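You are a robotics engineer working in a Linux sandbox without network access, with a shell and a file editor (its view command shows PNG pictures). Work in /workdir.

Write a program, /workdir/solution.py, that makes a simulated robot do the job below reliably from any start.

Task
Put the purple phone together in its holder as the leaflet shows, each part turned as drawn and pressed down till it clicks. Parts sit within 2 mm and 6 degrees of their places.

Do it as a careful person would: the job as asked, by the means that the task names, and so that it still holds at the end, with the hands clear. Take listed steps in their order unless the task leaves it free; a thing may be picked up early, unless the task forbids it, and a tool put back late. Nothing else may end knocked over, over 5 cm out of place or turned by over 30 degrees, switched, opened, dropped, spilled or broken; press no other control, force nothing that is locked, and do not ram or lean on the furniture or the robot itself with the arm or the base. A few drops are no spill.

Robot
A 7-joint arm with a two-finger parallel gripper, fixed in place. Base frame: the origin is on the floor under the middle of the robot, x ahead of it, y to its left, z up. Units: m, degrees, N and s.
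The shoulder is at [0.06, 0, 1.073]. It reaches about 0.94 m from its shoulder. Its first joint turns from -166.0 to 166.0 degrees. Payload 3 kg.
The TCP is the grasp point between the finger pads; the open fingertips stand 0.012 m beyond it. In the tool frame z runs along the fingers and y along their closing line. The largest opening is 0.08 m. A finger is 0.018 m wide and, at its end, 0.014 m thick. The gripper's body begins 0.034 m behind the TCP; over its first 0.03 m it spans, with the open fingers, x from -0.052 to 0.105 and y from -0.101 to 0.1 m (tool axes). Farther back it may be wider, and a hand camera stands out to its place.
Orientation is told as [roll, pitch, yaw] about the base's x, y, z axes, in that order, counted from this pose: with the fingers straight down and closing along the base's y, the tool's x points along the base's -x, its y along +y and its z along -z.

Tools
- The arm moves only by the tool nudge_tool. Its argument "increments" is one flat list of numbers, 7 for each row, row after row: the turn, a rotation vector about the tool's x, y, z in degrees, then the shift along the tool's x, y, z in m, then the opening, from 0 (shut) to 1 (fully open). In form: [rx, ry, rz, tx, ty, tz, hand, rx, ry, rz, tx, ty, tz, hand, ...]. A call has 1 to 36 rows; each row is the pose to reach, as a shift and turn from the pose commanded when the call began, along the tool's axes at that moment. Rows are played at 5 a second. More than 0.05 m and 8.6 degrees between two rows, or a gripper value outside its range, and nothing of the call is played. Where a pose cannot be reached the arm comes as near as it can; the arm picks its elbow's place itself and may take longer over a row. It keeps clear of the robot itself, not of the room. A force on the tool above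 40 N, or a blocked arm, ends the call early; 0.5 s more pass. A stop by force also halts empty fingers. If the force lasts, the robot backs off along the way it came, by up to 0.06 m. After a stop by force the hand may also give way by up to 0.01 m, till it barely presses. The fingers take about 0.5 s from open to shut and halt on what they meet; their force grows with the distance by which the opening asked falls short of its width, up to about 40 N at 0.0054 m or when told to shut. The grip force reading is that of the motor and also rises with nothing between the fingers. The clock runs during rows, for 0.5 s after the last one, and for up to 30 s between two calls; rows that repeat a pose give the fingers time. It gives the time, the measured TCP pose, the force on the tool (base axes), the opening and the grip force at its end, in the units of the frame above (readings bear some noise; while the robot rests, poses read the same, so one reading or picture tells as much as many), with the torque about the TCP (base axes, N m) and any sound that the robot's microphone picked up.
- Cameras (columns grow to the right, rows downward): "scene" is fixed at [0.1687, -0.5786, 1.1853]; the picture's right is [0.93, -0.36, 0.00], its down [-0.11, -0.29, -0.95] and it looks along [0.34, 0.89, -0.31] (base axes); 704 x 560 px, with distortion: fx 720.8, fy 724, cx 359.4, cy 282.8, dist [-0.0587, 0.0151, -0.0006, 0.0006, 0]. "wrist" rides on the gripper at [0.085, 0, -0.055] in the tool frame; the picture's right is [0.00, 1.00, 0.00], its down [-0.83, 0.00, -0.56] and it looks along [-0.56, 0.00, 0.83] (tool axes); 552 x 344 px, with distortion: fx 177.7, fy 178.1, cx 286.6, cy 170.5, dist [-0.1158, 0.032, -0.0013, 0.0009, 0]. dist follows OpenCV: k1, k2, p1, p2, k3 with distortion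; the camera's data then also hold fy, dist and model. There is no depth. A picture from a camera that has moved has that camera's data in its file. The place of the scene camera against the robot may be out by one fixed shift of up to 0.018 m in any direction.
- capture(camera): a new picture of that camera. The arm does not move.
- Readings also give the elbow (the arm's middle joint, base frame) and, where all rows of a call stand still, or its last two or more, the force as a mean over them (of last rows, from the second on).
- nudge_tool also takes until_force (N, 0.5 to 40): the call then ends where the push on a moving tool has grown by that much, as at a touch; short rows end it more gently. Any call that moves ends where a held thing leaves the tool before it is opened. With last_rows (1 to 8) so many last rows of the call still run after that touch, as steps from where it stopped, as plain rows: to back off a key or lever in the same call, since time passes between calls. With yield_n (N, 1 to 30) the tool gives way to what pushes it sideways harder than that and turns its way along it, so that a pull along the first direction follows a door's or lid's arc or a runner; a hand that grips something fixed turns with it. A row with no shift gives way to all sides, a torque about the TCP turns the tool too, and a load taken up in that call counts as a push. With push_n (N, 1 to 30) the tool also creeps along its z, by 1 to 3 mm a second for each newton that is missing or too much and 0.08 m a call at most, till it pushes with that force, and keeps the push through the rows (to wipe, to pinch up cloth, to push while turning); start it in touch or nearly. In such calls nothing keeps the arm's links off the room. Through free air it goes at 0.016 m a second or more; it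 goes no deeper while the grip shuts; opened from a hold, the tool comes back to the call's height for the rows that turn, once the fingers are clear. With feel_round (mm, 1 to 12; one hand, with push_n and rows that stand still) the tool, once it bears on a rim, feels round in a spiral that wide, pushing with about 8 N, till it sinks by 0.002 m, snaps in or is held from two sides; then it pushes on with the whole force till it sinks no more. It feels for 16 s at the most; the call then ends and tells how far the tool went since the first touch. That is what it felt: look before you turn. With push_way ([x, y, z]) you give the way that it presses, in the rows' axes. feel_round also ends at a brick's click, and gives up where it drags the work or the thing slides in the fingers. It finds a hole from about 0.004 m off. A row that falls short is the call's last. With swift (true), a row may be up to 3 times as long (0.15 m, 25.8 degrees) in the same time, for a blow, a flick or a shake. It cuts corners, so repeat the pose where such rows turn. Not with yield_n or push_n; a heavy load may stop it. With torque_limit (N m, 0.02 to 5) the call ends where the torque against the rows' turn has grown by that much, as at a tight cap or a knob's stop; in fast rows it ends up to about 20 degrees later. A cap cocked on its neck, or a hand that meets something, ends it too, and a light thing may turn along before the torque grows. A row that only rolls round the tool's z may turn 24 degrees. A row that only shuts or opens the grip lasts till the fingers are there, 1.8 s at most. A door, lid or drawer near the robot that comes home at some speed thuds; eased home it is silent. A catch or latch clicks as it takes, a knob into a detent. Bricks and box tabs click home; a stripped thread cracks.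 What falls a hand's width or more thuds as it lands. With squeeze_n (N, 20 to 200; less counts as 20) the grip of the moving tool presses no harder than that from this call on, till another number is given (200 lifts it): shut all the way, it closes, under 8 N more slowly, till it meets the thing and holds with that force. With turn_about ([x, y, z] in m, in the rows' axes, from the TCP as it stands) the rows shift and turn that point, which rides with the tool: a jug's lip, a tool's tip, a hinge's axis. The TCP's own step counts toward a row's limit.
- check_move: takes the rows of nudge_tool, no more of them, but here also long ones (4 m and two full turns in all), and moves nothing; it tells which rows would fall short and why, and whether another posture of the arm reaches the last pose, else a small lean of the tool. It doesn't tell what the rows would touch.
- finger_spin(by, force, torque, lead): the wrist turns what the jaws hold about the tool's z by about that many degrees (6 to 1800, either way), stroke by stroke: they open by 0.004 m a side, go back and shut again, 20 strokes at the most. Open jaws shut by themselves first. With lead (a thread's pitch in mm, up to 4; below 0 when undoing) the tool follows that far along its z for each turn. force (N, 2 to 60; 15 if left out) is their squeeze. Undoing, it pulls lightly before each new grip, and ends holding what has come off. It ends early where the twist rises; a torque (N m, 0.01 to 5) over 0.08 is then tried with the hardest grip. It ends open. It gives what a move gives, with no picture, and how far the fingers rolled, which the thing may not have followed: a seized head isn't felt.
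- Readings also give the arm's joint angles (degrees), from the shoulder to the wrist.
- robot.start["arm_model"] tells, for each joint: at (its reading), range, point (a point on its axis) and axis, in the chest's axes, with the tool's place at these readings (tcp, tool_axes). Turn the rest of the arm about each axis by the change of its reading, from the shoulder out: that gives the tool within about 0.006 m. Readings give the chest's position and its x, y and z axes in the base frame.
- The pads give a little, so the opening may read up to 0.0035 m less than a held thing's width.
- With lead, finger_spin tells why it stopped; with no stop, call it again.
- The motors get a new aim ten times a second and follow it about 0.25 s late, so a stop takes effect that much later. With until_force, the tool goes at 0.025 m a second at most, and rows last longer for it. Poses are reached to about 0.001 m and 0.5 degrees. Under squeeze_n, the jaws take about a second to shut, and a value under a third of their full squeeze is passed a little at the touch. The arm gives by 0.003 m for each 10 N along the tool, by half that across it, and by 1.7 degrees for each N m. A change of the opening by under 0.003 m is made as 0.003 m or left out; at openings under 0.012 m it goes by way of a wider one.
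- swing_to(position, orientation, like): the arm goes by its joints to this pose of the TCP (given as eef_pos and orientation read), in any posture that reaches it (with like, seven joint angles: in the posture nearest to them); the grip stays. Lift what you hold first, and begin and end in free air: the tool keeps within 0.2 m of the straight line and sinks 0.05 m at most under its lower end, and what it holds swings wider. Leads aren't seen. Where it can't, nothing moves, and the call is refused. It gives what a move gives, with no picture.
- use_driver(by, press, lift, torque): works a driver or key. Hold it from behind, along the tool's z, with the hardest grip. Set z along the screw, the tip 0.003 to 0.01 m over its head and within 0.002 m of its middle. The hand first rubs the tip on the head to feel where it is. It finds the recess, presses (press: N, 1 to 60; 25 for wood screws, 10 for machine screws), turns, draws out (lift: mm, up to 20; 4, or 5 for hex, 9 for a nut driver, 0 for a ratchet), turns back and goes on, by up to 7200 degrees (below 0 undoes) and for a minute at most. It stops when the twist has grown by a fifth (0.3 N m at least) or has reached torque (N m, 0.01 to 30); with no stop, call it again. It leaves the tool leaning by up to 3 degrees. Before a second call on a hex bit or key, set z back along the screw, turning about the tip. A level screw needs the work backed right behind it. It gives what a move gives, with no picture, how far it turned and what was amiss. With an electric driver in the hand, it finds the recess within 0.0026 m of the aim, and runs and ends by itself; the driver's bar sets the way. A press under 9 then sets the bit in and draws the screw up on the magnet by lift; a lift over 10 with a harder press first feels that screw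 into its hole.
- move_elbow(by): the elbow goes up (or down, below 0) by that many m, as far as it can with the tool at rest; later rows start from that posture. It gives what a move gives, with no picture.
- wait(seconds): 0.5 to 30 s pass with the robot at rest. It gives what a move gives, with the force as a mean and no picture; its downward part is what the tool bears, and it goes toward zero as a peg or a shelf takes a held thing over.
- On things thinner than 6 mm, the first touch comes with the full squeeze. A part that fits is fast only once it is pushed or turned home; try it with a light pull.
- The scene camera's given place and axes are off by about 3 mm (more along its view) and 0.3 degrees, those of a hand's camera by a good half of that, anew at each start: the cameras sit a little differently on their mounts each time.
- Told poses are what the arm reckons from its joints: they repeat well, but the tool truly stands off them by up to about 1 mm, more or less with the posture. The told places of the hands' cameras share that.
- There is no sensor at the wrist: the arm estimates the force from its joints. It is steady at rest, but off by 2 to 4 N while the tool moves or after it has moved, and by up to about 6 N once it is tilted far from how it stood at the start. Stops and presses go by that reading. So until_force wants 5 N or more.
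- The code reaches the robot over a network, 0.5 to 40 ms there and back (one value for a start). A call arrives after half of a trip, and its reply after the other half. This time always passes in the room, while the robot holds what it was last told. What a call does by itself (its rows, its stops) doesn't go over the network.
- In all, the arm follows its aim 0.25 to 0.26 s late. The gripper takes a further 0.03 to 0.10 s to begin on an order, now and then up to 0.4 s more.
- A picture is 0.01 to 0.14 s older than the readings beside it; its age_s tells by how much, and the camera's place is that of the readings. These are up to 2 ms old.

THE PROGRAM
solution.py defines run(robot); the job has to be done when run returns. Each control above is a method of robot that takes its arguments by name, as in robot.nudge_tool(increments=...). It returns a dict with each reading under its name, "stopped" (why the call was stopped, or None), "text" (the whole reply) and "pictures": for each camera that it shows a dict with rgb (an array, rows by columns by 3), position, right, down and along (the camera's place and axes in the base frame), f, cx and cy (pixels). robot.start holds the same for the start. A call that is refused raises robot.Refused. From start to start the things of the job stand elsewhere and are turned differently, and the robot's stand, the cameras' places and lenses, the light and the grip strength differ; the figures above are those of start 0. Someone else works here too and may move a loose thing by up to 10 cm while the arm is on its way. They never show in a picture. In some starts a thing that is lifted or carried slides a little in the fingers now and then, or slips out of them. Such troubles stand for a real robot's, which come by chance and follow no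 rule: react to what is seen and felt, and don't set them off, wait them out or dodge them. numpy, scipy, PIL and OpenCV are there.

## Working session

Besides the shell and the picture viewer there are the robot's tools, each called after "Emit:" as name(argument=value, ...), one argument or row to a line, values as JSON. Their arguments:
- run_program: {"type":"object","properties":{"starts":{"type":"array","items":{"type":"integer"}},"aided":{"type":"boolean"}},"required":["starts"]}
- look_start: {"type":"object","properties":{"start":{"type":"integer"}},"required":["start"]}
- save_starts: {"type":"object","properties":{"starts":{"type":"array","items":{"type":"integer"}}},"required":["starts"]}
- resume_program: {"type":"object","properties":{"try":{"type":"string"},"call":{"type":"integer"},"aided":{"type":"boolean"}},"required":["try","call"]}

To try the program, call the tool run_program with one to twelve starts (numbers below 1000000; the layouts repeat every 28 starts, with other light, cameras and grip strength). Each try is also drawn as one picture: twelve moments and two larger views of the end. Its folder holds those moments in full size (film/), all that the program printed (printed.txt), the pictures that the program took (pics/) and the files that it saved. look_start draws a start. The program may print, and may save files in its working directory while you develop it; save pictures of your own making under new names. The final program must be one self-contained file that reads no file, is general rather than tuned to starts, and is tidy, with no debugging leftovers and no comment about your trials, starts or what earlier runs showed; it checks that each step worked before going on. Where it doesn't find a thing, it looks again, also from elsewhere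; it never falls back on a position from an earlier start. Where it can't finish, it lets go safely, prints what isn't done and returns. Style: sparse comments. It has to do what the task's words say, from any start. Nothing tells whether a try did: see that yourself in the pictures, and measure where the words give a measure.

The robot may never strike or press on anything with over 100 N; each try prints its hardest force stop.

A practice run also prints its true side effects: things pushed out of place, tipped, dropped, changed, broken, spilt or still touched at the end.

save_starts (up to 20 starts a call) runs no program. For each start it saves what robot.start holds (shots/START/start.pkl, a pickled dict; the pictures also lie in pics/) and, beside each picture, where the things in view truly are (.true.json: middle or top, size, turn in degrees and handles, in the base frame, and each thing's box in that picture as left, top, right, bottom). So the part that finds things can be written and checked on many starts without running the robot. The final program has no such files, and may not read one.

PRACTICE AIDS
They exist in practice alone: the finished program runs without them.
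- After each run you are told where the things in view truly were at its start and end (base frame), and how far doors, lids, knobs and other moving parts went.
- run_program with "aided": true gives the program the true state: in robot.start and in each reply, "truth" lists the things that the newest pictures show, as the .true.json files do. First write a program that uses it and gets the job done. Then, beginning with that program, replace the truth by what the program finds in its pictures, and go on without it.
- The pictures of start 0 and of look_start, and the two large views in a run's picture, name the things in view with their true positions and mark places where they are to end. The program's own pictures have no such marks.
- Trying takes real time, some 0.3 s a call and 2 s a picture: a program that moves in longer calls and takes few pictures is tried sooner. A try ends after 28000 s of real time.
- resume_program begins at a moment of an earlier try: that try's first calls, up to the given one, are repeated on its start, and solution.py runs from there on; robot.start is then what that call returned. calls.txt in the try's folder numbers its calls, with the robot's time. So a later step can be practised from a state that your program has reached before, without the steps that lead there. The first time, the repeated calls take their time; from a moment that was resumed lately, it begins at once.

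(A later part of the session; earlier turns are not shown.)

```bash
cd /workdir; cat src/p1_geometry.py src/p2_shapes.py src/p3_parts.py
```

```text
"""Puts the purple phone together in its holder. Lengths are in mm, angles in degrees, poses are 4x4 matrices."""
from dataclasses import dataclass, replace
from itertools import product

import cv2
import numpy as np
from scipy.spatial.transform import Rotation


# ---------------------------------------------------------------- geometry

def twist(values):
    pose = np.eye(4)
    pose[:3, :3] = Rotation.from_rotvec(values[3:6], degrees=True).as_matrix()
    pose[:3, 3] = values[:3]
    return pose


def untwist(pose):
    return np.r_[pose[:3, 3], Rotation.from_matrix(pose[:3, :3]).as_rotvec(degrees=True)]


def frame(x=0.0, y=0.0, z=0.0, yaw=0.0):
    return twist([x, y, z, 0, 0, yaw])


def at_height(pose, z):
    return frame(z=z - pose[2, 3]) @ pose


def inv(pose):
    return np.linalg.inv(pose)


def apply(pose, points):
    return np.asarray(points, float) @ pose[:3, :3].T + pose[:3, 3]


def yaw_of(pose):
    return np.degrees(np.arctan2(-pose[0, 1], pose[1, 1]))


def tilt_of(pose):
    return np.degrees(np.arccos(min(pose[2, 2], 1.0)))


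def levelled(pose):
    return frame(*pose[:3, 3], yaw_of(pose))


def wrap(angle, period=360.0):
    return (angle + period / 2) % period - period / 2


def apart(a, b):
    return np.hypot(*(a[:2, 3] - b[:2, 3]))


# ---------------------------------------------------------------- the kit
# A shape is a list of rounded boxes (x, y, length, width, radius, foot, top, colour), lowest first.

def slab(length, width, radius, top, colour, x=0, y=0, foot=0):
    return x, y, length, width, radius, foot, top, colour


def mark(x, y, length, width, z, colour, radius=0.2):
    return x, y, length, width, radius, z, z, colour


def disc(x, y, diameter, z, colour):
    return mark(x, y, diameter, diameter, z, colour, diameter / 2)


def camera_module(size, colour):
    return [slab(size, size, 0.6, 3, "black"), mark(0, 0, size - 0.3, size - 0.3, 3, colour),
            slab(0.78 * size, 0.78 * size, 0.39 * size, 3.6, "lens", foot=3), disc(0, 0, 0.56 * size, 3.7, "glass")]


def shield(length, width, holes):
    return [slab(length, width, 0.6, 2.15, "steel")] + [disc(x, y, 1, 2.15, "black") for x, y in holes]


def fence(x, y, length, width):
    return [slab(length - 2.5, 0.9, 0.1, 2.6, "tin", x, y + side * width / 2, 1.3) for side in (-1, 1)] + \
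        [slab(0.9, width - 2.5, 0.1, 2.6, "tin", x + side * length / 2, y, 1.3) for side in (-1, 1)]


def card_reader(x, width):
    return [slab(13, width, 0.3, 2.8, "chip", x, -21, 1.3)] + \
        [mark(x + i * 3.5, -21 + j * 2, 2.3, 1.3, 2.8, "gold") for i in (-1, 0, 1) for j in (-1, 1)]


CORNERS = [(i, j) for i in (-1, 1) for j in (-1, 1)]
SCREWS = [disc(93 * i, 43 * j, size, -6.85, colour) for size, colour in ((7.8, "silver"), (3.3, "black"))
          for i, j in CORNERS]
HOLDER = [slab(202.5, 102.5, 6, -7.8, "slate", foot=-13.8), disc(-84.5, 0, 12, -7.8, "red"),
          mark(0, -45.7, 55, 5, -7.8, "tin"), *SCREWS, slab(126, 50, 2, 0, "chip", foot=-7.8),
          *[slab(22, 6, 0.3, 3.1, "steel", 59.1 * i, 36.4 * j, -7.8) for i, j in CORNERS],
          *[slab(6, 22, 0.3, 3.1, "steel", 73.3 * i, 22 * j, -7.8) for i, j in CORNERS]]
CHASSIS_MARKS = [mark(-43, 15.85, 16, 20, 1.85, "yellow", 0.5), mark(9, 8.85, 72, 34, 1.85, "black"),
                 mark(-6, -21.1, 32, 8, 1.85, "pink", 1)]
BOARD_MARKS = [mark(-39, 17, 10.5, 12.5, 1.4, "chip"), mark(-11, -21, 23.5, 5.4, 1.4, "chip"),
               mark(-39, -3, 8, 8, 1.4, "black"), mark(-39, -19, 10, 10, 1.4, "black"),
               mark(-39, -3, 5.5, 5.5, 1.4, "gold"), mark(-39, -19, 5.5, 5.5, 1.4, "gold"),
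               mark(47.5, -21.1, 2.7, 8.1, 1.4, "gold"), *card_reader(15.5, 10), *card_reader(34, 9),
               *fence(-39, 17, 18.6, 20.6), *fence(-39, -3, 11.6, 11.6), *fence(-39, -19, 13.6, 13.6),
               *fence(-11, -21, 31.6, 13.6)]
SHAPES = {
    "chassis": [slab(140, 66, 9, 3.6, "silver"), *CHASSIS_MARKS, mark(-61.5, 15.7, 8.6, 7.6, 2, "grey"),
                mark(-61.5, 0, 6.6, 12.6, 2, "grey"), mark(-61.5, -16, 7.6, 7.6, 2, "grey"),
                disc(57.5, 23.6, 7.6, 2, "grey"), mark(57.9, 8.2, 13.6, 14.6, 2, "grey"),
                mark(57.5, -14.8, 13.6, 24.2, 2, "grey")],
    "port board": [slab(15, 25.5, 0.5, 1.3, "green"), mark(-4, -6.3, 2.7, 8.2, 1.5, "gold"),
                   slab(7, 8.8, 0.8, 4.3, "steel", 4, 6.2, 1.3)],
    "logic board": [slab(22, 58, 0.5, 1.3, "teal", x=-39), slab(100, 16, 0.5, 1.3, "teal", y=-21), *BOARD_MARKS],
    "headphone module": [slab(10, 9, 1, 4, "white"), mark(3.15, 0, 2.5, 6.9, 4, "orange")],
    "ear speaker": [slab(7.9, 13.9, 1.5, 3.9, "black"), mark(0, 0, 4.6, 10.5, 4, "steel", 2.2)],
    "selfie camera": camera_module(8.9, "blue"),
    "coin motor": [slab(9, 9, 4.5, 4, "steel"), disc(0, 0, 6.4, 4.1, "red")],
    "speaker block": [slab(14.9, 15.9, 2, 4.9, "black"), mark(0, 0, 10.1, 12.1, 5, "copper", 3),
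                      mark(0, 0, 5.9, 7.9, 5, "chip", 1.8)],
    "square shield": shield(17, 19, [(5 * i, 4.75 * j) for i in (-1, 0, 1) for j in (-1, 1)]),
    "zoom camera": camera_module(9.9, "brass"),
    "wide camera": camera_module(12, "steel"),
    "memory card": [slab(15, 11, 0.8, 0.7, "red"), mark(-5, 0, 4, 9.6, 0.7, "white")],
    "micro sim": [slab(15, 12, 0.8, 0.7, "yellow"), mark(-4.9, 0, 3.5, 10.1, 0.7, "navy")],
    "long shield": shield(30, 12, [(4.6 * (i - 2.5), 3 * j) for i in range(6) for j in (-1, 1)]),
    "link board": [slab(15, 11, 0.5, 2.3, "black"), mark(0, 0, 14.8, 10.7, 2.3, "steel"),
                   mark(0, 0, 6.3, 10.4, 2.3, "orange")],
    "pouch battery": [slab(75.6, 37.6, 1.5, 4, "black"), mark(-32, 0, 9.8, 34.4, 4, "yellow", 1),
                      mark(5.1, 0, 62.4, 34.4, 4, "white", 1)],
    "antenna cover": [slab(7.6, 2.2, 0.3, 4.5, "grey", y=-24), slab(7.6, 2.2, 0.3, 4.5, "grey", y=24),
                      slab(7.6, 50, 0.6, 5.7, "tin", foot=4.5),
                      *[mark(x * s, y * s, length, width, 5.7, "brass") for s in (-1, 1)
                        for x, y, length, width in ((0, 20.9, 5.2, 1.3), (2, 14.5, 1.3, 14), (-2, 12, 1.3, 19))]],
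    "charging coil": [slab(75.6, 37.6, 0.5, 0.85, "black"), mark(-26.9, 0, 20.4, 12.5, 0.9, "orange"),
                      disc(5.1, 0, 35.1, 0.9, "copper"), disc(5.1, 0, 12.7, 0.9, "black")],
    "back shell": [slab(140.2, 66.1, 9, 5.2, "purple"), mark(28, 0, 29, 4, 5.2, "lilac"),
                   disc(-43, -3, 9.4, 4.9, "mat"), disc(-43, -19, 9.4, 4.9, "mat")],
    "camera bezel": [slab(17, 33, 3.5, 2.1, "steel"), mark(0, 0, 16.2, 32.3, 2.1, "black", 3),
                     *[disc(0, y, size, 2.1, colour) for size, colour in ((11.2, "silver"), (9, "black"), (4.4, "navy"))
                       for y in (-8, 8)]],
}
PALETTE = dict(
    silver=(94, 93, 84), yellow=(153, 121, 19), black=(28, 28, 27), pink=(122, 81, 63), grey=(46, 47, 41),
    green=(21, 65, 38), gold=(120, 95, 40), steel=(95, 95, 92), teal=(16, 46, 54), chip=(30, 31, 30),
    tin=(63, 71, 70), white=(149, 148, 140), orange=(143, 81, 21), blue=(40, 64, 92), lens=(29, 30, 29),
    glass=(36, 37, 38), red=(127, 39, 35), copper=(89, 60, 37), brass=(105, 84, 51), navy=(37, 37, 44),
    purple=(52, 34, 68), lilac=(82, 68, 92), slate=(33, 37, 41), mat=(1, 85, 120), table=(105, 121, 105))


@dataclass(frozen=True)
class Part:
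    """The phone's frame has its origin on the holder's pad and the holder's arrow at -x; a part's lies on its foot."""

    name: str
    mat: str
    rest: tuple     # x, y and turn of its labelled post on the mat
    seat: tuple     # x, y and z in the phone, once it is home
    grip: tuple     # x, y and z of the fingertips in the part's frame, and the hand's heading
    width: float    # between the fingers
    floor: float    # z in the phone above which the fingertips clear its neighbours
    press: tuple    # x, y and z in the phone of the spot to press, once it is home
    tumbled: list = None  # its shape while it does not lie right side up

    @property
    def shape(self):
        return self.tumbled or SHAPES[self.name]

    @property
    def body(self):
        return max(self.shape, key=lambda layer: layer[2] * layer[3])

    @property
    def size(self):
        return radius_of(self.shape)

    @property
    def is_card(self):
        return self.body[6] < 0.8

    @property
    def attitudes(self):
        """The part right side up and, if it is small enough to tumble, upside down and on a side."""
        solids = [layer for layer in self.shape if layer[6] > layer[5]]
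        length, width, height = *self.body[2:4], max(layer[6] for layer in solids)
        shapes = zip(*[(slab(a, b, radius, height - foot, colour, -x, y, height - top),
                        slab(top - foot, b, 0.3, x + (length + a) / 2, colour, (top + foot - height) / 2, y,
                             x + (length - a) / 2),
                        slab(a, top - foot, 0.3, y + (width + b) / 2, colour, x, (top + foot - height) / 2,
                             y + (width - b) / 2)) for x, y, a, b, radius, foot, top, colour in solids])
        steady = (True, height > 2 and length < 20, height > 2 and width < 20 and length != width)
        return [self] + [replace(self, tumbled=sorted(shape, key=lambda layer: layer[6]))
                         for shape, possible in zip(shapes, steady) if possible and self.size < 30]

    @property
    def footprint(self):
        """Points that cover the part's underside."""
        return np.array([(x + i * (a / 2 + 0.5), y + j * (b / 2 + 0.5), 0) for x, y, a, b, *_ in self.shape
                         for i in np.linspace(-1, 1, 2 + int(a / 5)) for j in np.linspace(-1, 1, 2 + int(b / 5))])


STEPS = [
    Part("chassis", "large", (0, -94, 0), (0, 0, 0), (0, 0, -3, 180), 66, -5, (9, 8.85, 2.4)),
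    Part("port board", "small", (-81, 46, 0), (57.5, -14.8, 2.3), (2.5, 0, -2.3, 180), 25.5, 4.6, (60, -14.7, 6.6)),
    Part("logic board", "large", (0, 0, 0), (-4, 0, 2.4), (2, -21, -2.3, 180), 16, 4.6, (-8, -21, 5.3)),
    Part("headphone module", "small", (81, 46, 0), (-61.5, 15.75, 2.4), (0, 0, -1.5, 90), 10, 5.9, (-61.5, 17, 6.5)),
    Part("ear speaker", "small", (27, 46, 0), (-61.5, 0, 2.4), (0, 0, -1.5, 90), 8, 5.9, (-61.5, 0, 6.5)),
    Part("selfie camera", "small", (-27, 46, 0), (-61.5, -16, 2.4), (0, 0, -2, 90), 9, 5.9, (-61.5, -18, 6.7)),
    Part("coin motor", "small", (-27, -4, 0), (57.5, 23.6, 2.3), (2.5, 0, -1.5, 180), 9, 5.3, (60, 24, 6.3)),
    Part("speaker block", "small", (-81, -4, 0), (57.9, 8.3, 2.4), (2, 0, -0.5, 180), 16, 7.2, (66.5, 8.3, 7.3)),
    Part("square shield", "small", (-81, -56, 0), (-43, 17, 4.5), (0, 0, -2, 180), 19, 5.9, (-43, 18, 6.6)),
    Part("zoom camera", "small", (81, -4, 0), (-43, -3, 4.5), (0, 0, -2, 180), 10, 7.2, (-43, -3, 8.6)),
    Part("wide camera", "small", (27, -4, 0), (-43, -19, 4.5), (0, -3, -2, 90), 12, 7.2, (-43, -21, 8.4)),
    Part("memory card", "small", (81, -56, 0), (30, -21, 5.3), (-3.5, 0, -2.4, 180), 11, 6.9, (30, -27, 6.4)),
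    Part("micro sim", "small", (27, -56, 0), (11.5, -21, 5.3), (0, 0, -2.4, 180), 12, 6.9, (11.5, -21, 6.4)),
    Part("long shield", "small", (-27, -56, 0), (-15, -21, 4), (6, 0, -2, 180), 12, 5.9, (-15, -27, 6.5)),
    Part("link board", "small", (-81, -108, 0), (48.5, -21, 3.9), (0, -3, -1.8, 90), 15, 7, (52, -24, 6.2)),
    Part("pouch battery", "small", (-54, 108, 0), (9, 8.85, 2.5), (0, 0, -1.5, 180), 38, 7.1, (9, 8.85, 6.8)),
    Part("antenna cover", "small", (-27, -108, -90), (-61.5, 0, 2.4), (0, 0, 1, 180), 50, 4.6, (-61.5, 0, 8)),
    Part("charging coil", "small", (54, 108, 0), (9, 8.85, 7), (0, 0, -2.8, 180), 38, 7.4, (9, 8.85, 7.9)),
    Part("back shell", "large", (0, 96, 0), (0, 0, 4.3), (0, 0, -1, 180), 66, -5, (0, 0, 9.5)),
    Part("camera bezel", "small", (27, -108, 90), (-43, -11, 9.5), (0, 0, -2, 90), 17, 10.5, (-43, -11, 11.6)),
]
MATS = {"small": slab(222, 288, 7, -8, "mat", foot=-11), "large": slab(178, 288, 7, -8, "mat", foot=-11)}
BAY_GUIDES = [slab(9, 9, 0, 7.7, "silver", 9 + 35 * i, 8.85 + 16 * j) for i, j in CORNERS]
POST_TOP, TABLE = -2.8, -13.8
GROUNDS = {"mat": -8.0, "table": TABLE, "slate": -5.0, "silver": 3.0}  # colour: its height in the phone's frame
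BENCH_GUESS = 754.0


def shifted(shape, x, y, turn=0, z=0):
    """A shape moved by x, y, z after a turn by a multiple of 90 degrees."""
    pose, across = frame(x, y, 0, turn), round(turn / 90) % 2
    return [(*apply(pose, [cx, cy, 0])[:2], *((b, a) if across else (a, b)), radius, foot + z, top + z, colour)
            for cx, cy, a, b, radius, foot, top, colour in shape]


def laid_mat(name, parts):
    return [MATS[name]] + [layer for part in parts if part.mat == name for layer in shifted(part.shape, *part.rest)]


def post_under(part):
    layers = [layer for layer in part.shape if layer[5] == 0 or layer is part.body]
    return [slab(a - inset, b - inset, 0, foot, "mat", x, y, -8) for x, y, a, b, _, foot, *_ in layers
            if (inset := max(min(a, b) / 4, 2.5)) < min(a, b)]


KIT = [*shifted([MATS["small"]], 235, -35), *shifted([MATS["large"]], -228, -35), *HOLDER]
```

```bash
cd /workdir; cat src/p4_vision.py src/p5_arm.py
```

```text
# ---------------------------------------------------------------- seeing

FINGER = [(12, 9, 15), (-8, 10, 20), (-20, 11, 31), (-34, 11, 33)]  # z, half width, thickness


class View:
    """One picture with its lens and its camera's pose; `clear` is 0 where the hand hides the room."""

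    known_rays = {}

    def __init__(self, picture, mount=np.eye(4)):
        self.rgb = picture["rgb"].astype(np.float32)
        self.size = np.array(self.rgb.shape[1::-1])
        u, _, vt = np.linalg.svd(np.array([picture[k] for k in ("right", "down", "along")], float).T)
        self.pose = frame(*np.array(picture["position"]) * 1000)
        self.pose[:3, :3] = u @ vt
        self.pose = self.pose @ mount
        self.focal = np.array([picture["f"], picture.get("fy", picture["f"])], float)
        self.centre = np.array([picture["cx"], picture["cy"]], float)
        self.dist = np.array(picture.get("dist", np.zeros(5)), float)
        self.clear = np.ones(self.rgb.shape[:2], np.float32)

    def hide_hand(self, tool, opening):
        seen = inv(self.pose) @ tool
        for side in (-1, 1):
            corners = [(i * half, side * (opening / 2 + j * thickness), z)
                       for z, half, thickness in FINGER for i in (-1, 1) for j in (0, 1)]
            cv2.fillConvexPoly(self.clear, cv2.convexHull(np.int32(np.round(self.pixels(apply(seen, corners))))), 0)
        self.clear[int(self.pixels(apply(seen, [0, 0, -27]))[1]):] = 0

    @property
    def rays(self):
        key = (*self.focal, *self.centre, *self.dist)
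        if key not in self.known_rays:
            grid = np.stack(np.meshgrid(*map(np.arange, self.size)), -1).astype(float)
            lens = np.array([[self.focal[0], 0, self.centre[0]], [0, self.focal[1], self.centre[1]], [0, 0, 1]])
            flat = cv2.undistortPointsIter(grid.reshape(-1, 1, 2), lens, self.dist, None, None, (3, 60, 1e-7))
            self.known_rays[key] = np.float32(np.dstack([flat.reshape(grid.shape), np.ones(grid.shape[:2])]))
        return self.known_rays[key]

    def pixels(self, points):
        """Pixels of points given in the camera's frame."""
        depth = np.maximum(points[..., 2], 1.0)
        x, y = (np.clip(points[..., i] / depth, -3, 3) for i in (0, 1))
        k1, k2, p1, p2, k3 = self.dist
        r2 = x * x + y * y
        gain = 1 + r2 * (k1 + r2 * (k2 + r2 * k3))
        bent = [x * gain + 2 * p1 * x * y + p2 * (r2 + 2 * x * x), y * gain + p1 * (r2 + 2 * y * y) + 2 * p2 * x * y]
        return np.stack(bent, -1) * self.focal + self.centre

    def boxes(self, seen, shape, margin):
        """Pixel bounds of each layer of a shape whose pose in the camera's frame is `seen`."""
        corners = [[(x + i * a / 2, y + j * b / 2, z) for i in (-1, 0, 1) for j in (-1, 0, 1) for z in (foot, top)]
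                   for x, y, a, b, _, foot, top, _ in shape]
        uv = self.pixels(apply(seen, corners))
        return np.clip(np.c_[uv.min(1) - margin, uv.max(1) + margin + 1], 0, np.tile(self.size, 2)).astype(int)

    def from_above(self, plane, ticks):
        """The picture laid out on a grid in the plane z = 0 of a pose, and where the camera sees that plane."""
        uv = np.float32(self.pixels(apply(inv(self.pose) @ plane, flat_grid(ticks))))
        return cv2.remap(self.rgb, uv, None, cv2.INTER_LINEAR), cv2.remap(self.clear, uv, None, cv2.INTER_LINEAR) > 0.99


def flat_grid(ticks):
    return np.dstack([*np.meshgrid(ticks, ticks), np.zeros((len(ticks), len(ticks)))])


def blur(image, sigma):
    return cv2.GaussianBlur(image, (0, 0), sigma).reshape(image.shape)


def outline_distance(px, py, layer):
    x, y, length, width, radius = map(float, layer[:5])
    qx, qy = np.abs(px - x) - (length / 2 - radius), np.abs(py - y) - (width / 2 - radius)
    return np.hypot(np.maximum(qx, 0), np.maximum(qy, 0)) + np.minimum(np.maximum(qx, qy), 0) - radius


def radius_of(shape):
    return max(np.hypot(abs(x) + length / 2, abs(y) + width / 2) for x, y, length, width, *_ in shape)


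def tones(rgb):
    """Colours on a scale on which hue counts for more than brightness, which varies with shadow and gloss."""
    levels = 200 * np.log((rgb + 25) / 90)
    return levels - 0.7 * levels.mean(-1, keepdims=True)


def likeness(photo, seen, plan, counts):
    """Correlation of the plan with the photo at each shift, over the pixels that are seen and that count."""
    def sums(image, kernel):
        return cv2.matchTemplate(image, kernel, cv2.TM_CCORR)

    photo, plan = tones(photo) * seen[..., None], tones(plan) * counts[..., None]
    area = np.maximum(sums(seen, counts), 1)
    photo_sum = np.dstack([sums(channel, counts) for channel in cv2.split(photo)])
    plan_sum = np.dstack([sums(seen, channel) for channel in cv2.split(plan)])
    shared = sums(photo, plan) - (photo_sum * plan_sum).sum(2) / area
    photo_spread = sums((photo ** 2).sum(2), counts) - (photo_sum ** 2).sum(2) / area
    plan_spread = sums(seen, (plan ** 2).sum(2)) - (plan_sum ** 2).sum(2) / area
    scores = shared / np.sqrt((np.abs(photo_spread) + 20 * area) * (np.abs(plan_spread) + 20 * area))
    return scores * np.minimum(area / (0.7 * counts.sum() + 1), 1)


def search(views, shape, around, within, turns, ground, step, avoid=()):
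    """The pose in the plane of `around` at which the shape's plan best fits the views, and its score.

    With no `ground` colour to surround the plan, only the pattern on its face counts.
    """
    margin = 3 * step + 1 if ground else -1.2
    half = int((radius_of(shape) + abs(margin)) / step) + 1
    span = int(within / step) + 1
    grid = flat_grid(np.arange(-half, half + 1) * step)
    plan, nearest = np.float32(grid * 0 + PALETTE[ground or shape[0][7]]), np.inf
    for layer in shape:
        distance = outline_distance(grid[..., 0], grid[..., 1], layer)
        plan += np.float32(np.clip(0.5 - distance / step, 0, 1))[..., None] * (np.float32(PALETTE[layer[7]]) - plan)
        nearest = np.minimum(nearest, distance)
    plan, counts = blur(plan, 1.0), np.float32(nearest < margin)
    photos = [view.from_above(around @ frame(z=shape[0][6]), np.arange(-half - span, half + span + 1) * step)
              for view in views]
    places = apply(around, flat_grid(np.arange(-span, span + 1) * step))
    allowed = np.linalg.norm(places - around[:3, 3], axis=2) <= within
    for other in avoid:
        allowed &= np.linalg.norm(places[..., :2] - other[:2, 3], axis=2) > 8
    best = around, 0.0
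    for turn in turns:
        spin = cv2.getRotationMatrix2D((half, half), -float(turn), 1)
        turned, mask = (cv2.warpAffine(image, spin, counts.shape) for image in (plan, counts))
        scores = [likeness(photo, np.float32(seen), turned, np.float32(mask > 0.99)) for photo, seen in photos]
        scores = np.mean(scores, axis=0) * allowed - 0.0002 * abs(turn)
        row, column = np.unravel_index(scores.argmax(), scores.shape)
        if scores[row, column] > best[1]:
            best = around @ frame((column - span) * step, (row - span) * step, 0, turn), float(scores[row, column])
    return best


def changes(before, after, level, size):
    """The places, taken to lie at a level, where two pictures from one pose differ, each with how much they do."""
    rays = after.rays @ after.pose[:3, :3].T
    points = after.pose[:3, 3] + rays * (level - after.pose[2, 3]) / np.minimum(rays[..., 2:], -0.1)
    uv = np.float32(before.pixels(apply(inv(before.pose), points)))
    old, usable = (cv2.remap(image, uv, None, cv2.INTER_LINEAR) for image in (before.rgb, before.clear))
    usable = np.float32(usable * after.clear * (rays[..., 2] < -0.5) > 0.99)
    usable = cv2.erode(usable, np.ones((9, 9)))[..., None]
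    gain = np.median(((after.rgb + 1) / (old + 1))[usable[..., 0] > 0], axis=0)
    sigma = 1 + size / 8
    difference = blur((after.rgb - gain * old) * usable, sigma)
    slack = 0.3 * cv2.morphologyEx(blur(old, sigma), cv2.MORPH_GRADIENT, np.ones((3, 3)))
    strength = np.linalg.norm(np.maximum(np.abs(difference) - slack, 0), axis=2)
    strength *= -rays[..., 2] / np.linalg.norm(rays, axis=2)
    peaks = (strength == cv2.dilate(strength, np.ones((int(5 * sigma),) * 2))) & (strength > 10)
    return [(frame(*point), amount) for point, amount in zip(points[peaks], strength[peaks])]


def coverage(distance):
    return np.clip(0.5 - distance / (np.hypot(*np.gradient(distance)) + 1e-6), 0, 1)


class Match:
    """Compares a shape with one view by their edges; the colours of its faces are taken from the view."""

    def __init__(self, view, shape, seen, scale):
        self.view, self.shape, self.scale = view, shape, scale
        boxes = view.boxes(seen, shape, 8 + 3 * scale)
        self.low, self.high = boxes[:, :2].min(0), boxes[:, 2:].max(0)
        self.area = np.s_[self.low[1]:self.high[1], self.low[0]:self.high[0]]
        self.clear = view.clear[self.area][..., None]
        self.usable = (self.high - self.low).min() > 8 and self.clear.sum() > 50
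        if self.usable:
            self.weights = [np.maximum(blur(self.clear, sigma), 1e-3) for sigma in (scale, 2.5 + scale)]
            self.data = self.edges(view.rgb[self.area])
            self.names = sorted({layer[7] for layer in shape} | {layer[7] + " side" for layer in shape
                                                                 if layer[6] > layer[5]})

    def edges(self, image):
        image = image * self.clear
        fine, coarse = self.weights
        return (blur(image, self.scale) / fine - blur(image, 2.5 + self.scale) / coarse) * self.clear

    def draw(self, seen, colours):
        back = np.float32(inv(seen))
        eye, rays = back[:3, 3], self.view.rays[self.area] @ back[:3, :3].T
        slant = rays[..., :2] / np.maximum(-rays[..., 2:], 0.02)
        image = np.zeros((*rays.shape[:2], colours.shape[1]), np.float32)
        boxes = np.clip(self.view.boxes(seen, self.shape, 2), np.tile(self.low, 2), np.tile(self.high, 2))
        for layer, (u0, v0, u1, v1) in zip(self.shape, boxes - np.tile(self.low, 2)):
            if u1 - u0 < 2 or v1 - v0 < 2:
                continue
            at, (foot, top, name) = np.s_[v0:v1, u0:u1], layer[5:]
            cuts = [outline_distance(*(eye[i] + slant[at][..., i] * (eye[2] - z) for i in (0, 1)), layer)
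                    for z in np.linspace(top, foot, 1 + min(int(np.ceil(top - foot)), 5), dtype=np.float32)]
            for face, distance in [(name + " side", np.min(cuts, 0))] * (top > foot) + [(name, cuts[0])]:
                image[at] += coverage(distance)[..., None] * (colours[self.names.index(face)] - image[at])
        return self.edges(blur(image, 0.9))

    def explain(self, values):
        """Face colours that come nearest to the given weighted pixel values."""
        basis = self.basis * self.trust
        return np.linalg.solve(basis.T @ basis + 0.02 * np.eye(len(self.names)), basis.T @ values)

    def compare(self, seen):
        basis = self.draw(seen, np.eye(len(self.names), dtype=np.float32))
        self.band = np.abs(basis).max(2) > 0.01
        self.basis, data = basis[self.band], self.data[self.band]
        self.trust = np.ones((len(data), 1), np.float32)
        for _ in range(2):
            self.colours = np.float32(self.explain(data * self.trust))
            self.drawn = self.basis @ self.colours
            miss = np.linalg.norm(data - self.drawn, axis=1, keepdims=True)
            self.noise = max(np.median(miss), 1.0) if len(miss) else 1.0
            self.trust = (1 + (miss / (2.5 * self.noise)) ** 2) ** -0.5
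        self.score = float(((data ** 2).sum() - (miss ** 2).sum()) / ((data ** 2).sum() + 1e-6))
        return ((data - self.drawn) * self.trust / self.noise).ravel()

    def change(self, seen):
        """How the drawing differs at a nearby pose, less what other colours would explain."""
        step = (self.draw(seen, self.colours)[self.band] - self.drawn) * self.trust
        return ((step - (self.basis * self.trust) @ self.explain(step)) / self.noise).ravel()


def fit(views, shape, seen_by, spread, scales=(2.0, 0.7)):
    """The parameters for which seen_by(view, parameters) lays the shape onto each view, and the worst view's score.

    `spread` tells how far each parameter is expected to lie from zero.
    """
    spread = np.asarray(spread, float)
    free, values, matches = np.flatnonzero(spread), np.zeros(len(spread)), []
    for scale in scales:
        matches = [match for view in views if (match := Match(view, shape, seen_by(view, values), scale)).usable]
        for _ in range(8 if matches else 0):
            residual = np.concatenate([match.compare(seen_by(match.view, values)) for match in matches])
            slopes = np.array([np.concatenate([match.change(seen_by(match.view, values + nudge)) for match in matches])
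                               for nudge in 0.05 * np.eye(len(values))[free]]) / 0.05
            prior = ((3 + 3 * scale) / spread[free]) ** 2
            step = np.linalg.solve(slopes @ slopes.T + np.diag(prior), slopes @ residual - prior * values[free])
            largest = np.abs(step).max()
            values[free] += step * (0.5 + scale) / max(largest, 0.5 + scale)
            if largest < 0.05 * scale:
                break
    return values, min((match.score for match in matches), default=0.0)


def refine(views, shape, pose, spread, scales=(2.0, 0.7)):
    values, score = fit(views, shape, lambda view, p: inv(view.pose) @ pose @ twist(p), spread, scales)
    return pose @ twist(values), score


class Relief:
    """The height of the room on a grid of millimetres, from shapes that lie level at their poses."""

    def __init__(self, things, table):
        self.grid = np.full((2400, 2400), table, np.float32)
        layers = [(pose[2, 3] + top, apply(pose, [(x + i * a / 2, y + i * j * b / 2, 0) for i, j in CORNERS]))
                  for pose, shape in things for x, y, a, b, _, _, top, _ in shape]
        for top, corners in sorted(layers, key=lambda layer: layer[0]):
            cv2.fillConvexPoly(self.grid, np.int32(np.round(corners[:, :2])) + 1200, float(top))

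    def under(self, points):
        cells = np.int32(np.round(points[..., :2])) + 1200
        return self.grid[cells[..., 1], cells[..., 0]]

    def clearance(self, points):
        return (points[..., 2] - self.under(points)).min()


# ---------------------------------------------------------------- the arm

SHOULDER = np.array([60.0, 0.0, 1073.0])
REACH, FULL_REACH = 695.0, 712.0  # from the shoulder to the wrist, at ease and at most
TIP = frame(z=12)
CAMERA_OFFSET = 85.0
STIFFNESS = 2.1  # N for each mm that the hand is held back


class Trouble(Exception):
    """A step did not work."""


def hand_at(x, y, z, heading, pitch=0.0):
    """The tool's pose with the fingertips at x, y, z; the camera trails the heading."""
    return frame(x, y, z, heading) @ twist([0, 0, 0, 0, 180 + pitch, 0]) @ inv(TIP)


def camera_over(x, y, z, heading):
    return frame(x, y, z, heading) @ hand_at(CAMERA_OFFSET, 0, 0, 0)


def lowest_tip(tool):
    return apply(tool @ TIP, [(-9, 0, 0), (9, 0, 0)])[:, 2].min()


def sole_points(opening, margin):
    """Points in the tool's frame that cover the ends of both fingers, and a margin round them."""
    across = np.linspace(opening / 2 - 1, opening / 2 + 14.5 + margin, 9)
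    return np.array([(x, side * y, 12) for x in np.linspace(-9 - margin, 9 + margin, 11) for y in across
                     for side in (-1, 1)])


def stretch(tool):
    """How far the arm's wrist is from its shoulder."""
    out = apply(tool, [0, 0, -207]) - SHOULDER
    across = out - (out @ tool[:3, 2]) * tool[:3, 2]
    return np.linalg.norm(out - 88 * across / np.linalg.norm(across))


def outward(tool):
    direction = tool[:2, 3] - SHOULDER[:2]
    return direction / np.linalg.norm(direction)


def azimuth(tool):
    return np.degrees(np.arctan2(*outward(tool)[::-1]))


def within_reach(tool, reach=REACH):
    while stretch(tool) > reach:
        tool = frame(*-5 * outward(tool)) @ tool
    return tool


def winding(tool):
    """How far the arm's last joint is from the middle of its range."""
    return wrap(azimuth(tool) - yaw_of(tool) + 45)


def path(start, end, pace):
    turn = azimuth(end) - azimuth(start) - winding(end) + winding(start)
    lean = untwist(frame(yaw=-turn) @ end @ inv(start))[3:]
    shift = end[:3, 3] - start[:3, 3]
    count = int(max(np.linalg.norm(shift) / pace, (abs(turn) + np.linalg.norm(lean)) / 8)) + 1
    poses = []
    for share in np.arange(1, count + 1) / count:
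        pose = frame(yaw=turn * share) @ twist([0, 0, 0, *lean * share]) @ start
        pose[:3, 3] = start[:3, 3] + shift * share
        poses.append(within_reach(pose, max(REACH, stretch(start), stretch(end)) + 1))
    return poses


class Arm:
    """Moves to absolute poses by keeping track of the pose last commanded."""

    def __init__(self, robot):
        self.robot, self.dice, self.clicked = robot, np.random.default_rng(0), False
        self.read(robot.start)
        self.aim, self.gap = self.pose, min(self.width, 80.0)
        self.last_shut = self.pose  # where the fingers last held or pressed something

    def read(self, reply):
        self.pose = frame(*np.array(reply["eef_pos"]) * 1000)
        self.pose[:3, :3] = Rotation.from_euler("xyz", reply["orientation"], degrees=True).as_matrix() * [-1, 1, -1]
        self.width = reply["gripper_width"] * 1000
        self.push = reply.get("mean force", reply["force"])[2]
        self.clicked |= any(sound in str(reply.get("heard")) for sound in ("snap", "click"))
        self.stopped = reply.get("stopped")
        self.reply = reply  #D
        if self.stopped or reply.get("heard") or "reach" in reply["text"]: log("   >>", self.stopped and self.stopped[:60], reply.get("heard"), [l[-60:] for l in reply["text"].split("\n") if "reach" in l], reply["force"], reply["joint angles"])  #D

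    def play(self, poses, touching=False, **options):
        """Plays one row for each pose; a stop is a trouble unless a touch is expected."""
        rows = [untwist(inv(self.aim) @ pose) for pose in poses]
        increments = [float(value) for row in rows for value in (*row[3:], *row[:3] / 1000, self.gap / 80)]
        self.read(self.robot.nudge_tool(increments=increments, **options))
        if self.gap == 0:
            self.last_shut = self.pose
        lag = untwist(inv(poses[-1]) @ self.pose)
        if self.stopped:
            self.aim = self.pose
        else:
            self.aim = poses[-1] @ twist(lag * (0 if touching else 0.3 if np.abs(lag).max() < 1.5 else 1))
        if self.stopped and not touching:
            raise Trouble(self.stopped)

    def move(self, *stops, pace=35.0, rest=1, **options):
        poses = [pose for start, end in zip((self.aim, *stops), stops) for pose in path(start, end, pace)]
        if len(poses) + rest > 36:
            self.play(poses[:30], **options)
            poses = path(self.aim, stops[-1], pace)[:36 - rest]
        self.play(poses + poses[-1:] * rest, **options)

    def settle(self, target, tolerance, radius=0.0):
        """The joints come to rest in coarse steps, so the aim is varied a little till the fingertips land well."""
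        aim = target
        for attempt in range(12):
            self.move(aim, pace=10, rest=2)
            error = (self.pose @ TIP - target @ TIP)[:3, 3] * [1, 1, 0.5]
            miss = np.linalg.norm([*error, 0.6 * radius * np.radians(wrap(yaw_of(self.pose) - yaw_of(target)))])
            if miss < tolerance * (1 + 0.08 * attempt) or error[2] > 0.6:
                break
            aim = target @ TIP @ twist(self.dice.normal(0, [0.05, 0.05, 0.15, 0.12, 0.12, 0.06])) @ inv(TIP)
        log("   settle", attempt + 1, untwist(inv(target) @ self.pose), self.push)  #D
        if apart(self.pose, target) > 3:
            raise Trouble("the hand did not reach its place")

    def feel_down(self, lowest, step=0.7, force=2.7):
        """Lowers the fingertips till they bear on something or are at the height `lowest`.

        The force reading drifts, so the amount by which the hand is held back counts as much.
        """
        self.play([self.aim] * 2)
        slack = self.push
        while self.push - slack + STIFFNESS * (self.pose - self.aim)[2, 3] < 2 * force and not self.stopped:
            if max(lowest_tip(self.aim), lowest_tip(self.pose) - 0.5) < lowest:
                return False
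            self.play([frame(z=-step) @ self.aim] * 3, touching=True)
        return True

    def set_fingers(self, gap, squeeze=20):
        self.gap = float(np.clip(gap, 0, 80))
        self.play([self.aim], touching=True, squeeze_n=squeeze)

    def stroke(self, *gaps):
        increments = [float(value) for gap in gaps for value in (0, 0, 0, 0, 0, 0, gap / 80)]
        self.read(self.robot.nudge_tool(increments=increments, squeeze_n=200))
        self.gap = gaps[-1]
        return self.width - self.gap

    def trim_fingers(self, gap):
        """The jaws move in whole millimetres from where they stand; long quick strokes give them a new fraction."""
        for attempt, strokes in enumerate([[]] + [[80], [30, 5], [80, 80]] * 12):
            first = wrap(self.stroke(*strokes, gap + 3), 1)
            if abs(first) < 0.3:
                second = self.stroke(gap)
                if abs(second) < 0.45 and abs(first + second) / 2 < 0.08 + 0.003 * attempt:
                    break
        else:
            self.stroke(gap)
        self.gap = self.width
```

```bash
cd /workdir; sed -n 1,300p src/p6_job.py
```

```text
# ---------------------------------------------------------------- the job

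CRUISE, CARRY = 20.0, 14.0  # heights of the fingertips in the phone's frame
CALIBRATION_VIEWS = [(-60, -25, 45), (-40, -32, 90), (40, -32, 90), (60, -25, 135), (85, 0, 180), (-10, 0, 180),
                     (60, 30, 225)]
PHONE_VIEWS = [(75, 0, 180), (0, 0, 180), (0, -40, 90)]
SEARCH_GRID = [(x, y) for x in range(-340, 400, 140) for y in (-110, 30)]
FIRMEST_PRESS = 31.0
ATTEMPTS = 12


@dataclass
class Grip:
    tool: np.ndarray
    width: float
    depth: float = 0.0      # how far the fingertips feel their way down beside a stray part
    grounded: bool = False  # they will meet the ground there
    usual: bool = True      # the part can go into the phone in this grip


class Job:
    def __init__(self, robot):
        self.robot, self.arm = robot, Arm(robot)
        self.mount = np.eye(4)
        self.phone = frame(450, 200, BENCH_GUESS)
        self.mats, self.homes = {}, {}
        self.levels = {name: [] for name in MATS}
        self.left = list(STEPS)
        self.perch = None  # the post on which the part whose turn it is should be standing

    # ---- getting about

    def raised(self, tool, height=CRUISE):
        return frame(z=max(0.0, self.phone[2, 3] + height - lowest_tip(tool))) @ tool

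    def rise(self, height=CRUISE):
        above = self.raised(self.arm.aim, height)
        if above[2, 3] > self.arm.aim[2, 3] + 2:
            self.arm.move(above, pace=10, rest=0, touching=self.arm.width < 1 or self.arm.gap > 0)

    def travel(self, tool, gap):
        """Takes the empty hand to a pose, or to above it if it lies below the cruising height."""
        self.rise()
        self.arm.gap = min(gap, 80)
        self.arm.move(self.raised(tool))

    def look_from(self, tool, gap=80):
        self.travel(within_reach(self.raised(tool)), gap)
        reply = self.robot.capture(camera="wrist")
        keep(self, reply["pictures"]["wrist"])  #D
        view = View(reply["pictures"]["wrist"], self.mount)
        view.hide_hand(self.arm.pose, self.arm.width)
        return view

    def overhead(self, spot, size):
        """A pose from which the camera looks down on all that lies within `size` of a spot."""
        tool = self.raised(spot @ camera_over(-15 - 0.4 * size, 0, 0.6 * size, 0))
        if stretch(tool) > REACH or abs(winding(tool)) > 130:
            pitch = 20 if stretch(tool) > REACH - 60 else 0
            tool = frame(*spot[:3, 3], azimuth(spot) + 160) @ hand_at(57, 0, 0.7 * size, 0, pitch)
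        return tool

    # ---- the work place

    def survey(self):
        return self.look_from(self.phone @ camera_over(0, -170, 260, 90))

    def holder_guesses(self):
        scene = View(self.robot.start["pictures"]["scene"])
        yield search([scene], KIT, self.phone, 600, np.arange(-135, 45, 7.5), "table", 8)[0]
        for bearing in (30, 65, -5, 100, -40):
            spot = frame(yaw=bearing) @ frame(650, 0, BENCH_GUESS, -90)
            view = self.look_from(spot @ camera_over(0, -200, 280, 90))
            yield search([view], HOLDER, spot, 280, np.arange(-90, 91, 6), "table", 4)[0]

    def find_holder(self):
        for self.phone in self.holder_guesses():
            view = self.survey()
            pose, score = search([view], HOLDER, self.phone, 100, np.arange(-21, 22, 3), "table", 2.5)
            log("survey", xyz(pose), score)  #D
            if score > 0.6:
                self.phone = refine([view], HOLDER, pose, [5, 5, 0, 0, 0, 3])[0]
                return
        raise Trouble("the holder was not found")

    def touch_pad(self):
        spot = self.phone @ hand_at(0, 0, 0, 90)
        self.travel(spot, 0)
        self.arm.move(self.raised(spot, 6), pace=5)
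        if not self.arm.feel_down(self.phone[2, 3] - 15, step=1.5, force=7):
            raise Trouble("the holder's pad was not felt")
        self.phone = at_height(self.phone, lowest_tip(self.arm.pose) + 0.2)

    def calibrate(self):
        """Finds the holder and the camera's true place on the hand from views all round the holder."""
        def seen_by(view, guess):
            return inv(view.pose @ twist(guess[6:])) @ self.phone @ twist(guess[:6])

        for height in (38, 50):
            views = [self.look_from(self.phone @ camera_over(x, y, height, heading))
                     for x, y, heading in CALIBRATION_VIEWS]
            values, score = fit(views, HOLDER, seen_by, [5, 5, 0, 0, 0, 2, 3, 3, 3, 0.3, 0.3, 0.3], (5.0, 2.5, 0.7))
            self.phone, self.mount = self.phone @ twist(values[:6]), self.mount @ twist(values[6:])
            log("calibrated", xyz(self.phone), values, score)  #D
            if score > 0.3:
                return
        raise Trouble("the holder could not be measured")

    def find_mat(self, name):
        known = [self.mats[name]] if name in self.mats else []
        around = self.mats.get(name, self.phone @ frame(240 if name == "small" else -230, -30, POST_TOP))
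        for stand in (self.phone, around):
            view = self.look_from(stand @ camera_over(0, -170, 260, 90))
            found = [search([view], laid_mat(name, parts), around, 160, np.arange(-44, 45, 2), "table", 3)
                     for parts in (self.left, self.left[1:])]
            fits = [refine([view], [MATS[name]], guess, [5, 5, 0, 0, 0, 3])
                    for guess in known + [pose for pose, likely in found if likely > 0.5]]
            pose, score = max(fits, key=lambda result: result[1], default=(None, 0))
            log(name, [s for _, s in found], pose is not None and xyz(inv(self.phone) @ pose), score)  #D
            if score > 0.35:
                self.mats[name] = pose
                return
        if not known:
            raise Trouble(f"the mat with the {name} parts was not found")

    def post(self, part):
        x, y, turn = part.rest
        return self.mats[part.mat] @ self.homes.get(part.name, frame(x, y, 0, turn))

    def seat(self, part):
        return self.phone @ frame(*part.seat)

    def relief(self):
        """All that stands on the table, other than the part whose turn it is."""
        things = [(pose, [MATS[name]]) for name, pose in self.mats.items()] + [(self.phone, HOLDER)]
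        things += [(self.post(part), post_under(part)) for part in STEPS]
        things += [(self.post(part), part.shape) for part in self.left[1:]]
        things += [(self.seat(part), part.shape) for part in STEPS if part not in self.left]
        things += [(self.phone, BAY_GUIDES)] * (STEPS[0] not in self.left)
        return Relief(things, self.phone[2, 3] + TABLE)

    # ---- finding a part

    def find_on_post(self, part, post):
        gap = round(part.width) + 5
        view = self.look_from(self.overhead(post @ frame(yaw=part.grip[3]), part.size), gap)
        pose, score = search([view], part.shape, post, 12, np.arange(-9, 10, 3), "mat", max(0.5, part.size / 60))
        log("  search", xyz(inv(post) @ pose), score)  #D
        if score < 0.38 or apart(pose, post) > 7:
            return None
        views = [view, self.look_from(self.usual_grip(part, pose), gap)]
        pose, score = refine(views, part.shape, pose, [2, 2, 1, 0, 0, 4])
        log("  refine", xyz(inv(post) @ pose), score, truth(self, part, pose))  #D
        if score < 0.13 or apart(pose, post) > 7 or abs(pose[2, 3] - post[2, 3]) > 2.5:
            return None
        self.levels[part.mat].append(pose[2, 3])
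        pose = at_height(pose, np.median(self.levels[part.mat] + [post[2, 3]] * 2))
        self.homes.setdefault(part.name, inv(self.mats[part.mat]) @ pose)
        return pose

    def overviews(self, spots):
        return [self.look_from(self.overhead(spot @ frame(0, -25, 0, 90), 150)) for spot in spots]

    def sighting(self, part, view, spot, within, step):
        """The likeliest pose of the part round a spot, its score and the ground on which it shows."""
        if part.size > 30:  # it keeps its heading, but may lean on things
            turns = np.arange(-42, 43, 6)
            grounds = ("mat", "table", "slate") if part.name == "back shell" else (None,)
            trials = [(ground, height, lean) for ground in grounds for height in (-10, -3, 4)
                      for lean in ((0, 0), (14, 0), (-14, 0), (0, 11), (0, -11))]
        else:
            turns = np.arange(-180, 180, np.clip(120 * step / part.size, 6, 15))
            trials = [(ground, height, (0, 0)) for ground, height in GROUNDS.items()]
            if not part.tumbled and apart(spot, self.phone) < 85:
                trials.append((None, 7, (0, 0)))
        alike = [self.post(other) if other in self.left else self.seat(other) for other in STEPS
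                 if other.name != part.name and max(other.size, part.size) < 20]
        around, found = frame(*spot[:2, 3], self.phone[2, 3], yaw_of(self.phone)), []
        for ground, height, lean in trials:
            pose, likely = search([view], part.shape, around @ twist([0, 0, height, *lean, 0]), within, turns, ground,
                                  step, alike)
            found.append((pose, likely - 0.15 * (ground is None and part.size < 30), ground))
        return max(found, key=lambda sighting: sighting[1])

    def locate(self, part, views, guess, ground, step):
        """Settles the height and tilt of a sighted part from several views; gives its pose and how sure that is."""
        relief = self.relief()
        pose, likely = max((search(views, part.shape, at_height(guess, self.phone[2, 3] + height), 8 + part.size / 8,
                                   (-5, 0, 5), ground, step) for height in np.arange(TABLE, 12, 2)),
                           key=lambda found: found[1])
        tilted, _ = refine(views, part.shape, pose, [3, 3, 3, 8, 8, 5], scales=(4.0, 2.0, 0.7))
        under = relief.under(apply(pose, part.footprint))
        flat = np.ptp(under) == 0 and abs(pose[2, 3] - under.max()) < 3
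        if flat or tilt_of(tilted) < 6:
            pose, score = refine(views, part.shape, levelled(pose if flat else tilted), [2, 2, 2, 0, 0, 3])
        else:
            pose, score = refine(views, part.shape, tilted, [1, 1, 1, 2, 2, 2], scales=(0.7,))
        likely = search(views, part.shape, pose, 1, (0,), ground, step)[1]
        face = search(views, part.shape, pose, 1, (0,), None, step)[1]
        buried = relief.clearance(apply(pose, [(*part.body[:2], 0)])) < -3.5
        log("    locate", part.tumbled and np.array(part.body[2:7]), xyz(inv(self.phone) @ pose), tilt_of(pose), ground, "L", likely, "F", face, "S", score, buried, flat, truth(self, part, pose))  #D
        if flat:
            pose = at_height(pose, under.max())
        return pose, (0.6 * likely + 0.4 * score + 0.2 * (0.25 if part.tumbled else face)) * (not buried)

    def inspect(self, part, guess):
        """A close look from three sides at what may be the part; gives how it lies, its pose and how sure that is."""
        spot, step = frame(*guess[:3, 3], yaw_of(self.phone)), max(0.5, part.size / 45)
        views = [self.look_from(self.overhead(spot @ frame(yaw=180), 1.5 * part.size + 12))]
        found = [(lying, *self.sighting(lying, views[0], spot, 9 + 0.9 * part.size, step)) for lying in part.attitudes]
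        _, pose, best, _ = max(found, key=lambda sighting: sighting[2])
        log("  close", xyz(inv(self.phone) @ pose), [round(f[2], 2) for f in found], truth(self, part, pose))  #D
        if best < 0.3:
            return part, pose, 0.0
        spot = frame(*pose[:3, 3], yaw_of(self.phone))
        views += [self.look_from(spot @ frame(yaw=heading) @ camera_over(-45 - 0.5 * part.size, 0, 0.9 * part.size, 0))
                  for heading in (135, 45)]
        result = max(((lying, *self.locate(lying, views, pose, ground, step)) for lying, pose, likely, ground in found
                      if likely > best - 0.2), key=lambda located: located[2])
        log("  fitted", bool(result[0].tumbled), xyz(inv(self.phone) @ result[1]), tilt_of(result[1]), result[2], truth(self, part, result[1]))  #D
        return result

    def leads(self, part, spots, before):
        """Places worth a close look: first where the room has changed, then wherever something looks like the part."""
        post, last = self.post(part), self.arm.last_shut @ TIP
        changed = [(place, amount * (0.3 if apart(place, post) < 5 + part.size else 1))
                   for old, new in zip(before, self.overviews(spots))
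                   for place, amount in changes(old, new, self.phone[2, 3] - 4, part.size)]
        likely = sorted([*changed, (post, 30), (last, 18)],
                        key=lambda lead: -lead[1] / (1 + (apart(lead[0], last) / (60 + part.size)) ** 2))
        log("  changes", [(*xyz(inv(self.phone) @ p)[:2].round().tolist(), int(a)) for p, a in likely[:5]], truth(self, part, self.phone))  #D
        for centre, _ in likely[:8]:
            yield frame(*np.average([place[:3, 3] for place, _ in likely], axis=0, weights=[
                amount ** 2 * (apart(place, centre) < 6 + 1.5 * part.size) for place, amount in likely]))
        yield post
        grid = [self.phone @ frame(x, y, POST_TOP) for x, y in SEARCH_GRID]
        for spot in sorted(grid, key=lambda spot: apart(spot, last)):
            pose, likely, _ = self.sighting(part, *self.overviews([spot]), spot, 100, max(1.0, part.size / 30))
            log("  sighted", xyz(inv(self.phone) @ pose), likely, truth(self, part, pose))  #D
            if likely > 0.5 and apart(pose, self.phone) > 80:
                yield pose

    def hunt(self, part, spots, before):
        for name in MATS:
            self.find_mat(name)
        found, tried = [], []
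        for lead in self.leads(part, spots, before):
            if all(apart(lead, other) > 8 + 0.6 * part.size for other in tried):
                tried.append(lead)
                lying, pose, score = self.inspect(part, lead)
                found.append((lying, pose, score - 0.05 * min(len(found), 2)))
                lying, pose, score = max(found, key=lambda result: result[2])
                if score > max(0.64 - 0.06 * len(found), 0.33):
                    return lying, pose
        raise Trouble(f"the {part.name} was not found")

    # ---- handling a part

    def usual_grip(self, part, pose):
        """The hand upright if the arm reaches that far, else leaning as little as will do."""
        x, y, z, heading = part.grip
        leeway = 33 if part.width > 60 else 0
        tools = [pose @ hand_at(x - leeway * pitch / 24, y, z, heading, pitch)
                 for pitch in sorted(range(-24, 25, 3), key=abs)]
        tool = min(tools, key=lambda tool: max(stretch(tool), REACH))
        if leeway and stretch(tool) > FULL_REACH:  # by its near end, and higher so as to clear the holder's guides
            tool = pose @ hand_at(56, y, 1.7, heading, -24)
        return tool

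    def grip_choices(self, part, pose):
        """Ways to stand the fingers astride a stray part, level with its top, each with what speaks against it."""
        x, y, *sides, _, _, top, _ = part.body
        if tilt_of(pose) < 1 and not part.tumbled:
            yield frame(z=top - part.grip[2]) @ self.usual_grip(part, pose), part.width, 0.0
        for heading in (0, 90, 180, 270):
            length, width = sides[::-1] if heading % 180 else sides
            most = min(length / 2 + 4.5, 36)
            for shift in np.linspace(-most, most, 15) if width < 70 else ():
                inner = np.clip(shift, 2 - length / 2, length / 2 - 2)
                spot = levelled(pose @ frame(x, y, top, heading) @ frame(inner)) @ frame(shift - inner)
                cost = 0.6 + (shift / most) ** 2
                roll = np.clip(np.degrees(np.arcsin((pose @ frame(yaw=heading))[2, 1])), -14, 14)
                pitches = (0, -12, -24, 24) if stretch(spot @ hand_at(0, 0, 0, 0)) > REACH else (0,)
                for share, pitch in product((0, 0.4, 0.7, 1) if abs(roll) > 4 else (0,), pitches):
                    tool = spot @ twist([0, 0, 0, share * roll, 0, 0]) @ hand_at(0, 0, 0, 0, pitch)
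                    yield tool, width, cost + abs(pitch) / 40
                if part.tumbled:  # a hand that leans back now can turn the part further
                    yield spot @ hand_at(0, 0, 0, 0, -12) @ frame(-4), width, cost - 2

    def free_grip(self, part, pose, relief, daring=0.0):
        """The grip on a stray part in which the fingers reach furthest down its sides; `daring` varies the choice."""
        best, best_score = None, -np.inf
        for tool, width, cost in self.grip_choices(part, pose):
            soles, wide_soles = (apply(tool, sole_points(width + 5, margin)) for margin in (1.2, 4))
            x, y, _ = apply(inv(pose), soles).T
            if abs(winding(tool)) > 135 or stretch(tool) > FULL_REACH or any(
                    outline_distance(x, y, layer).min() < 0 for layer in part.shape if layer[5] == 0):
                continue
```

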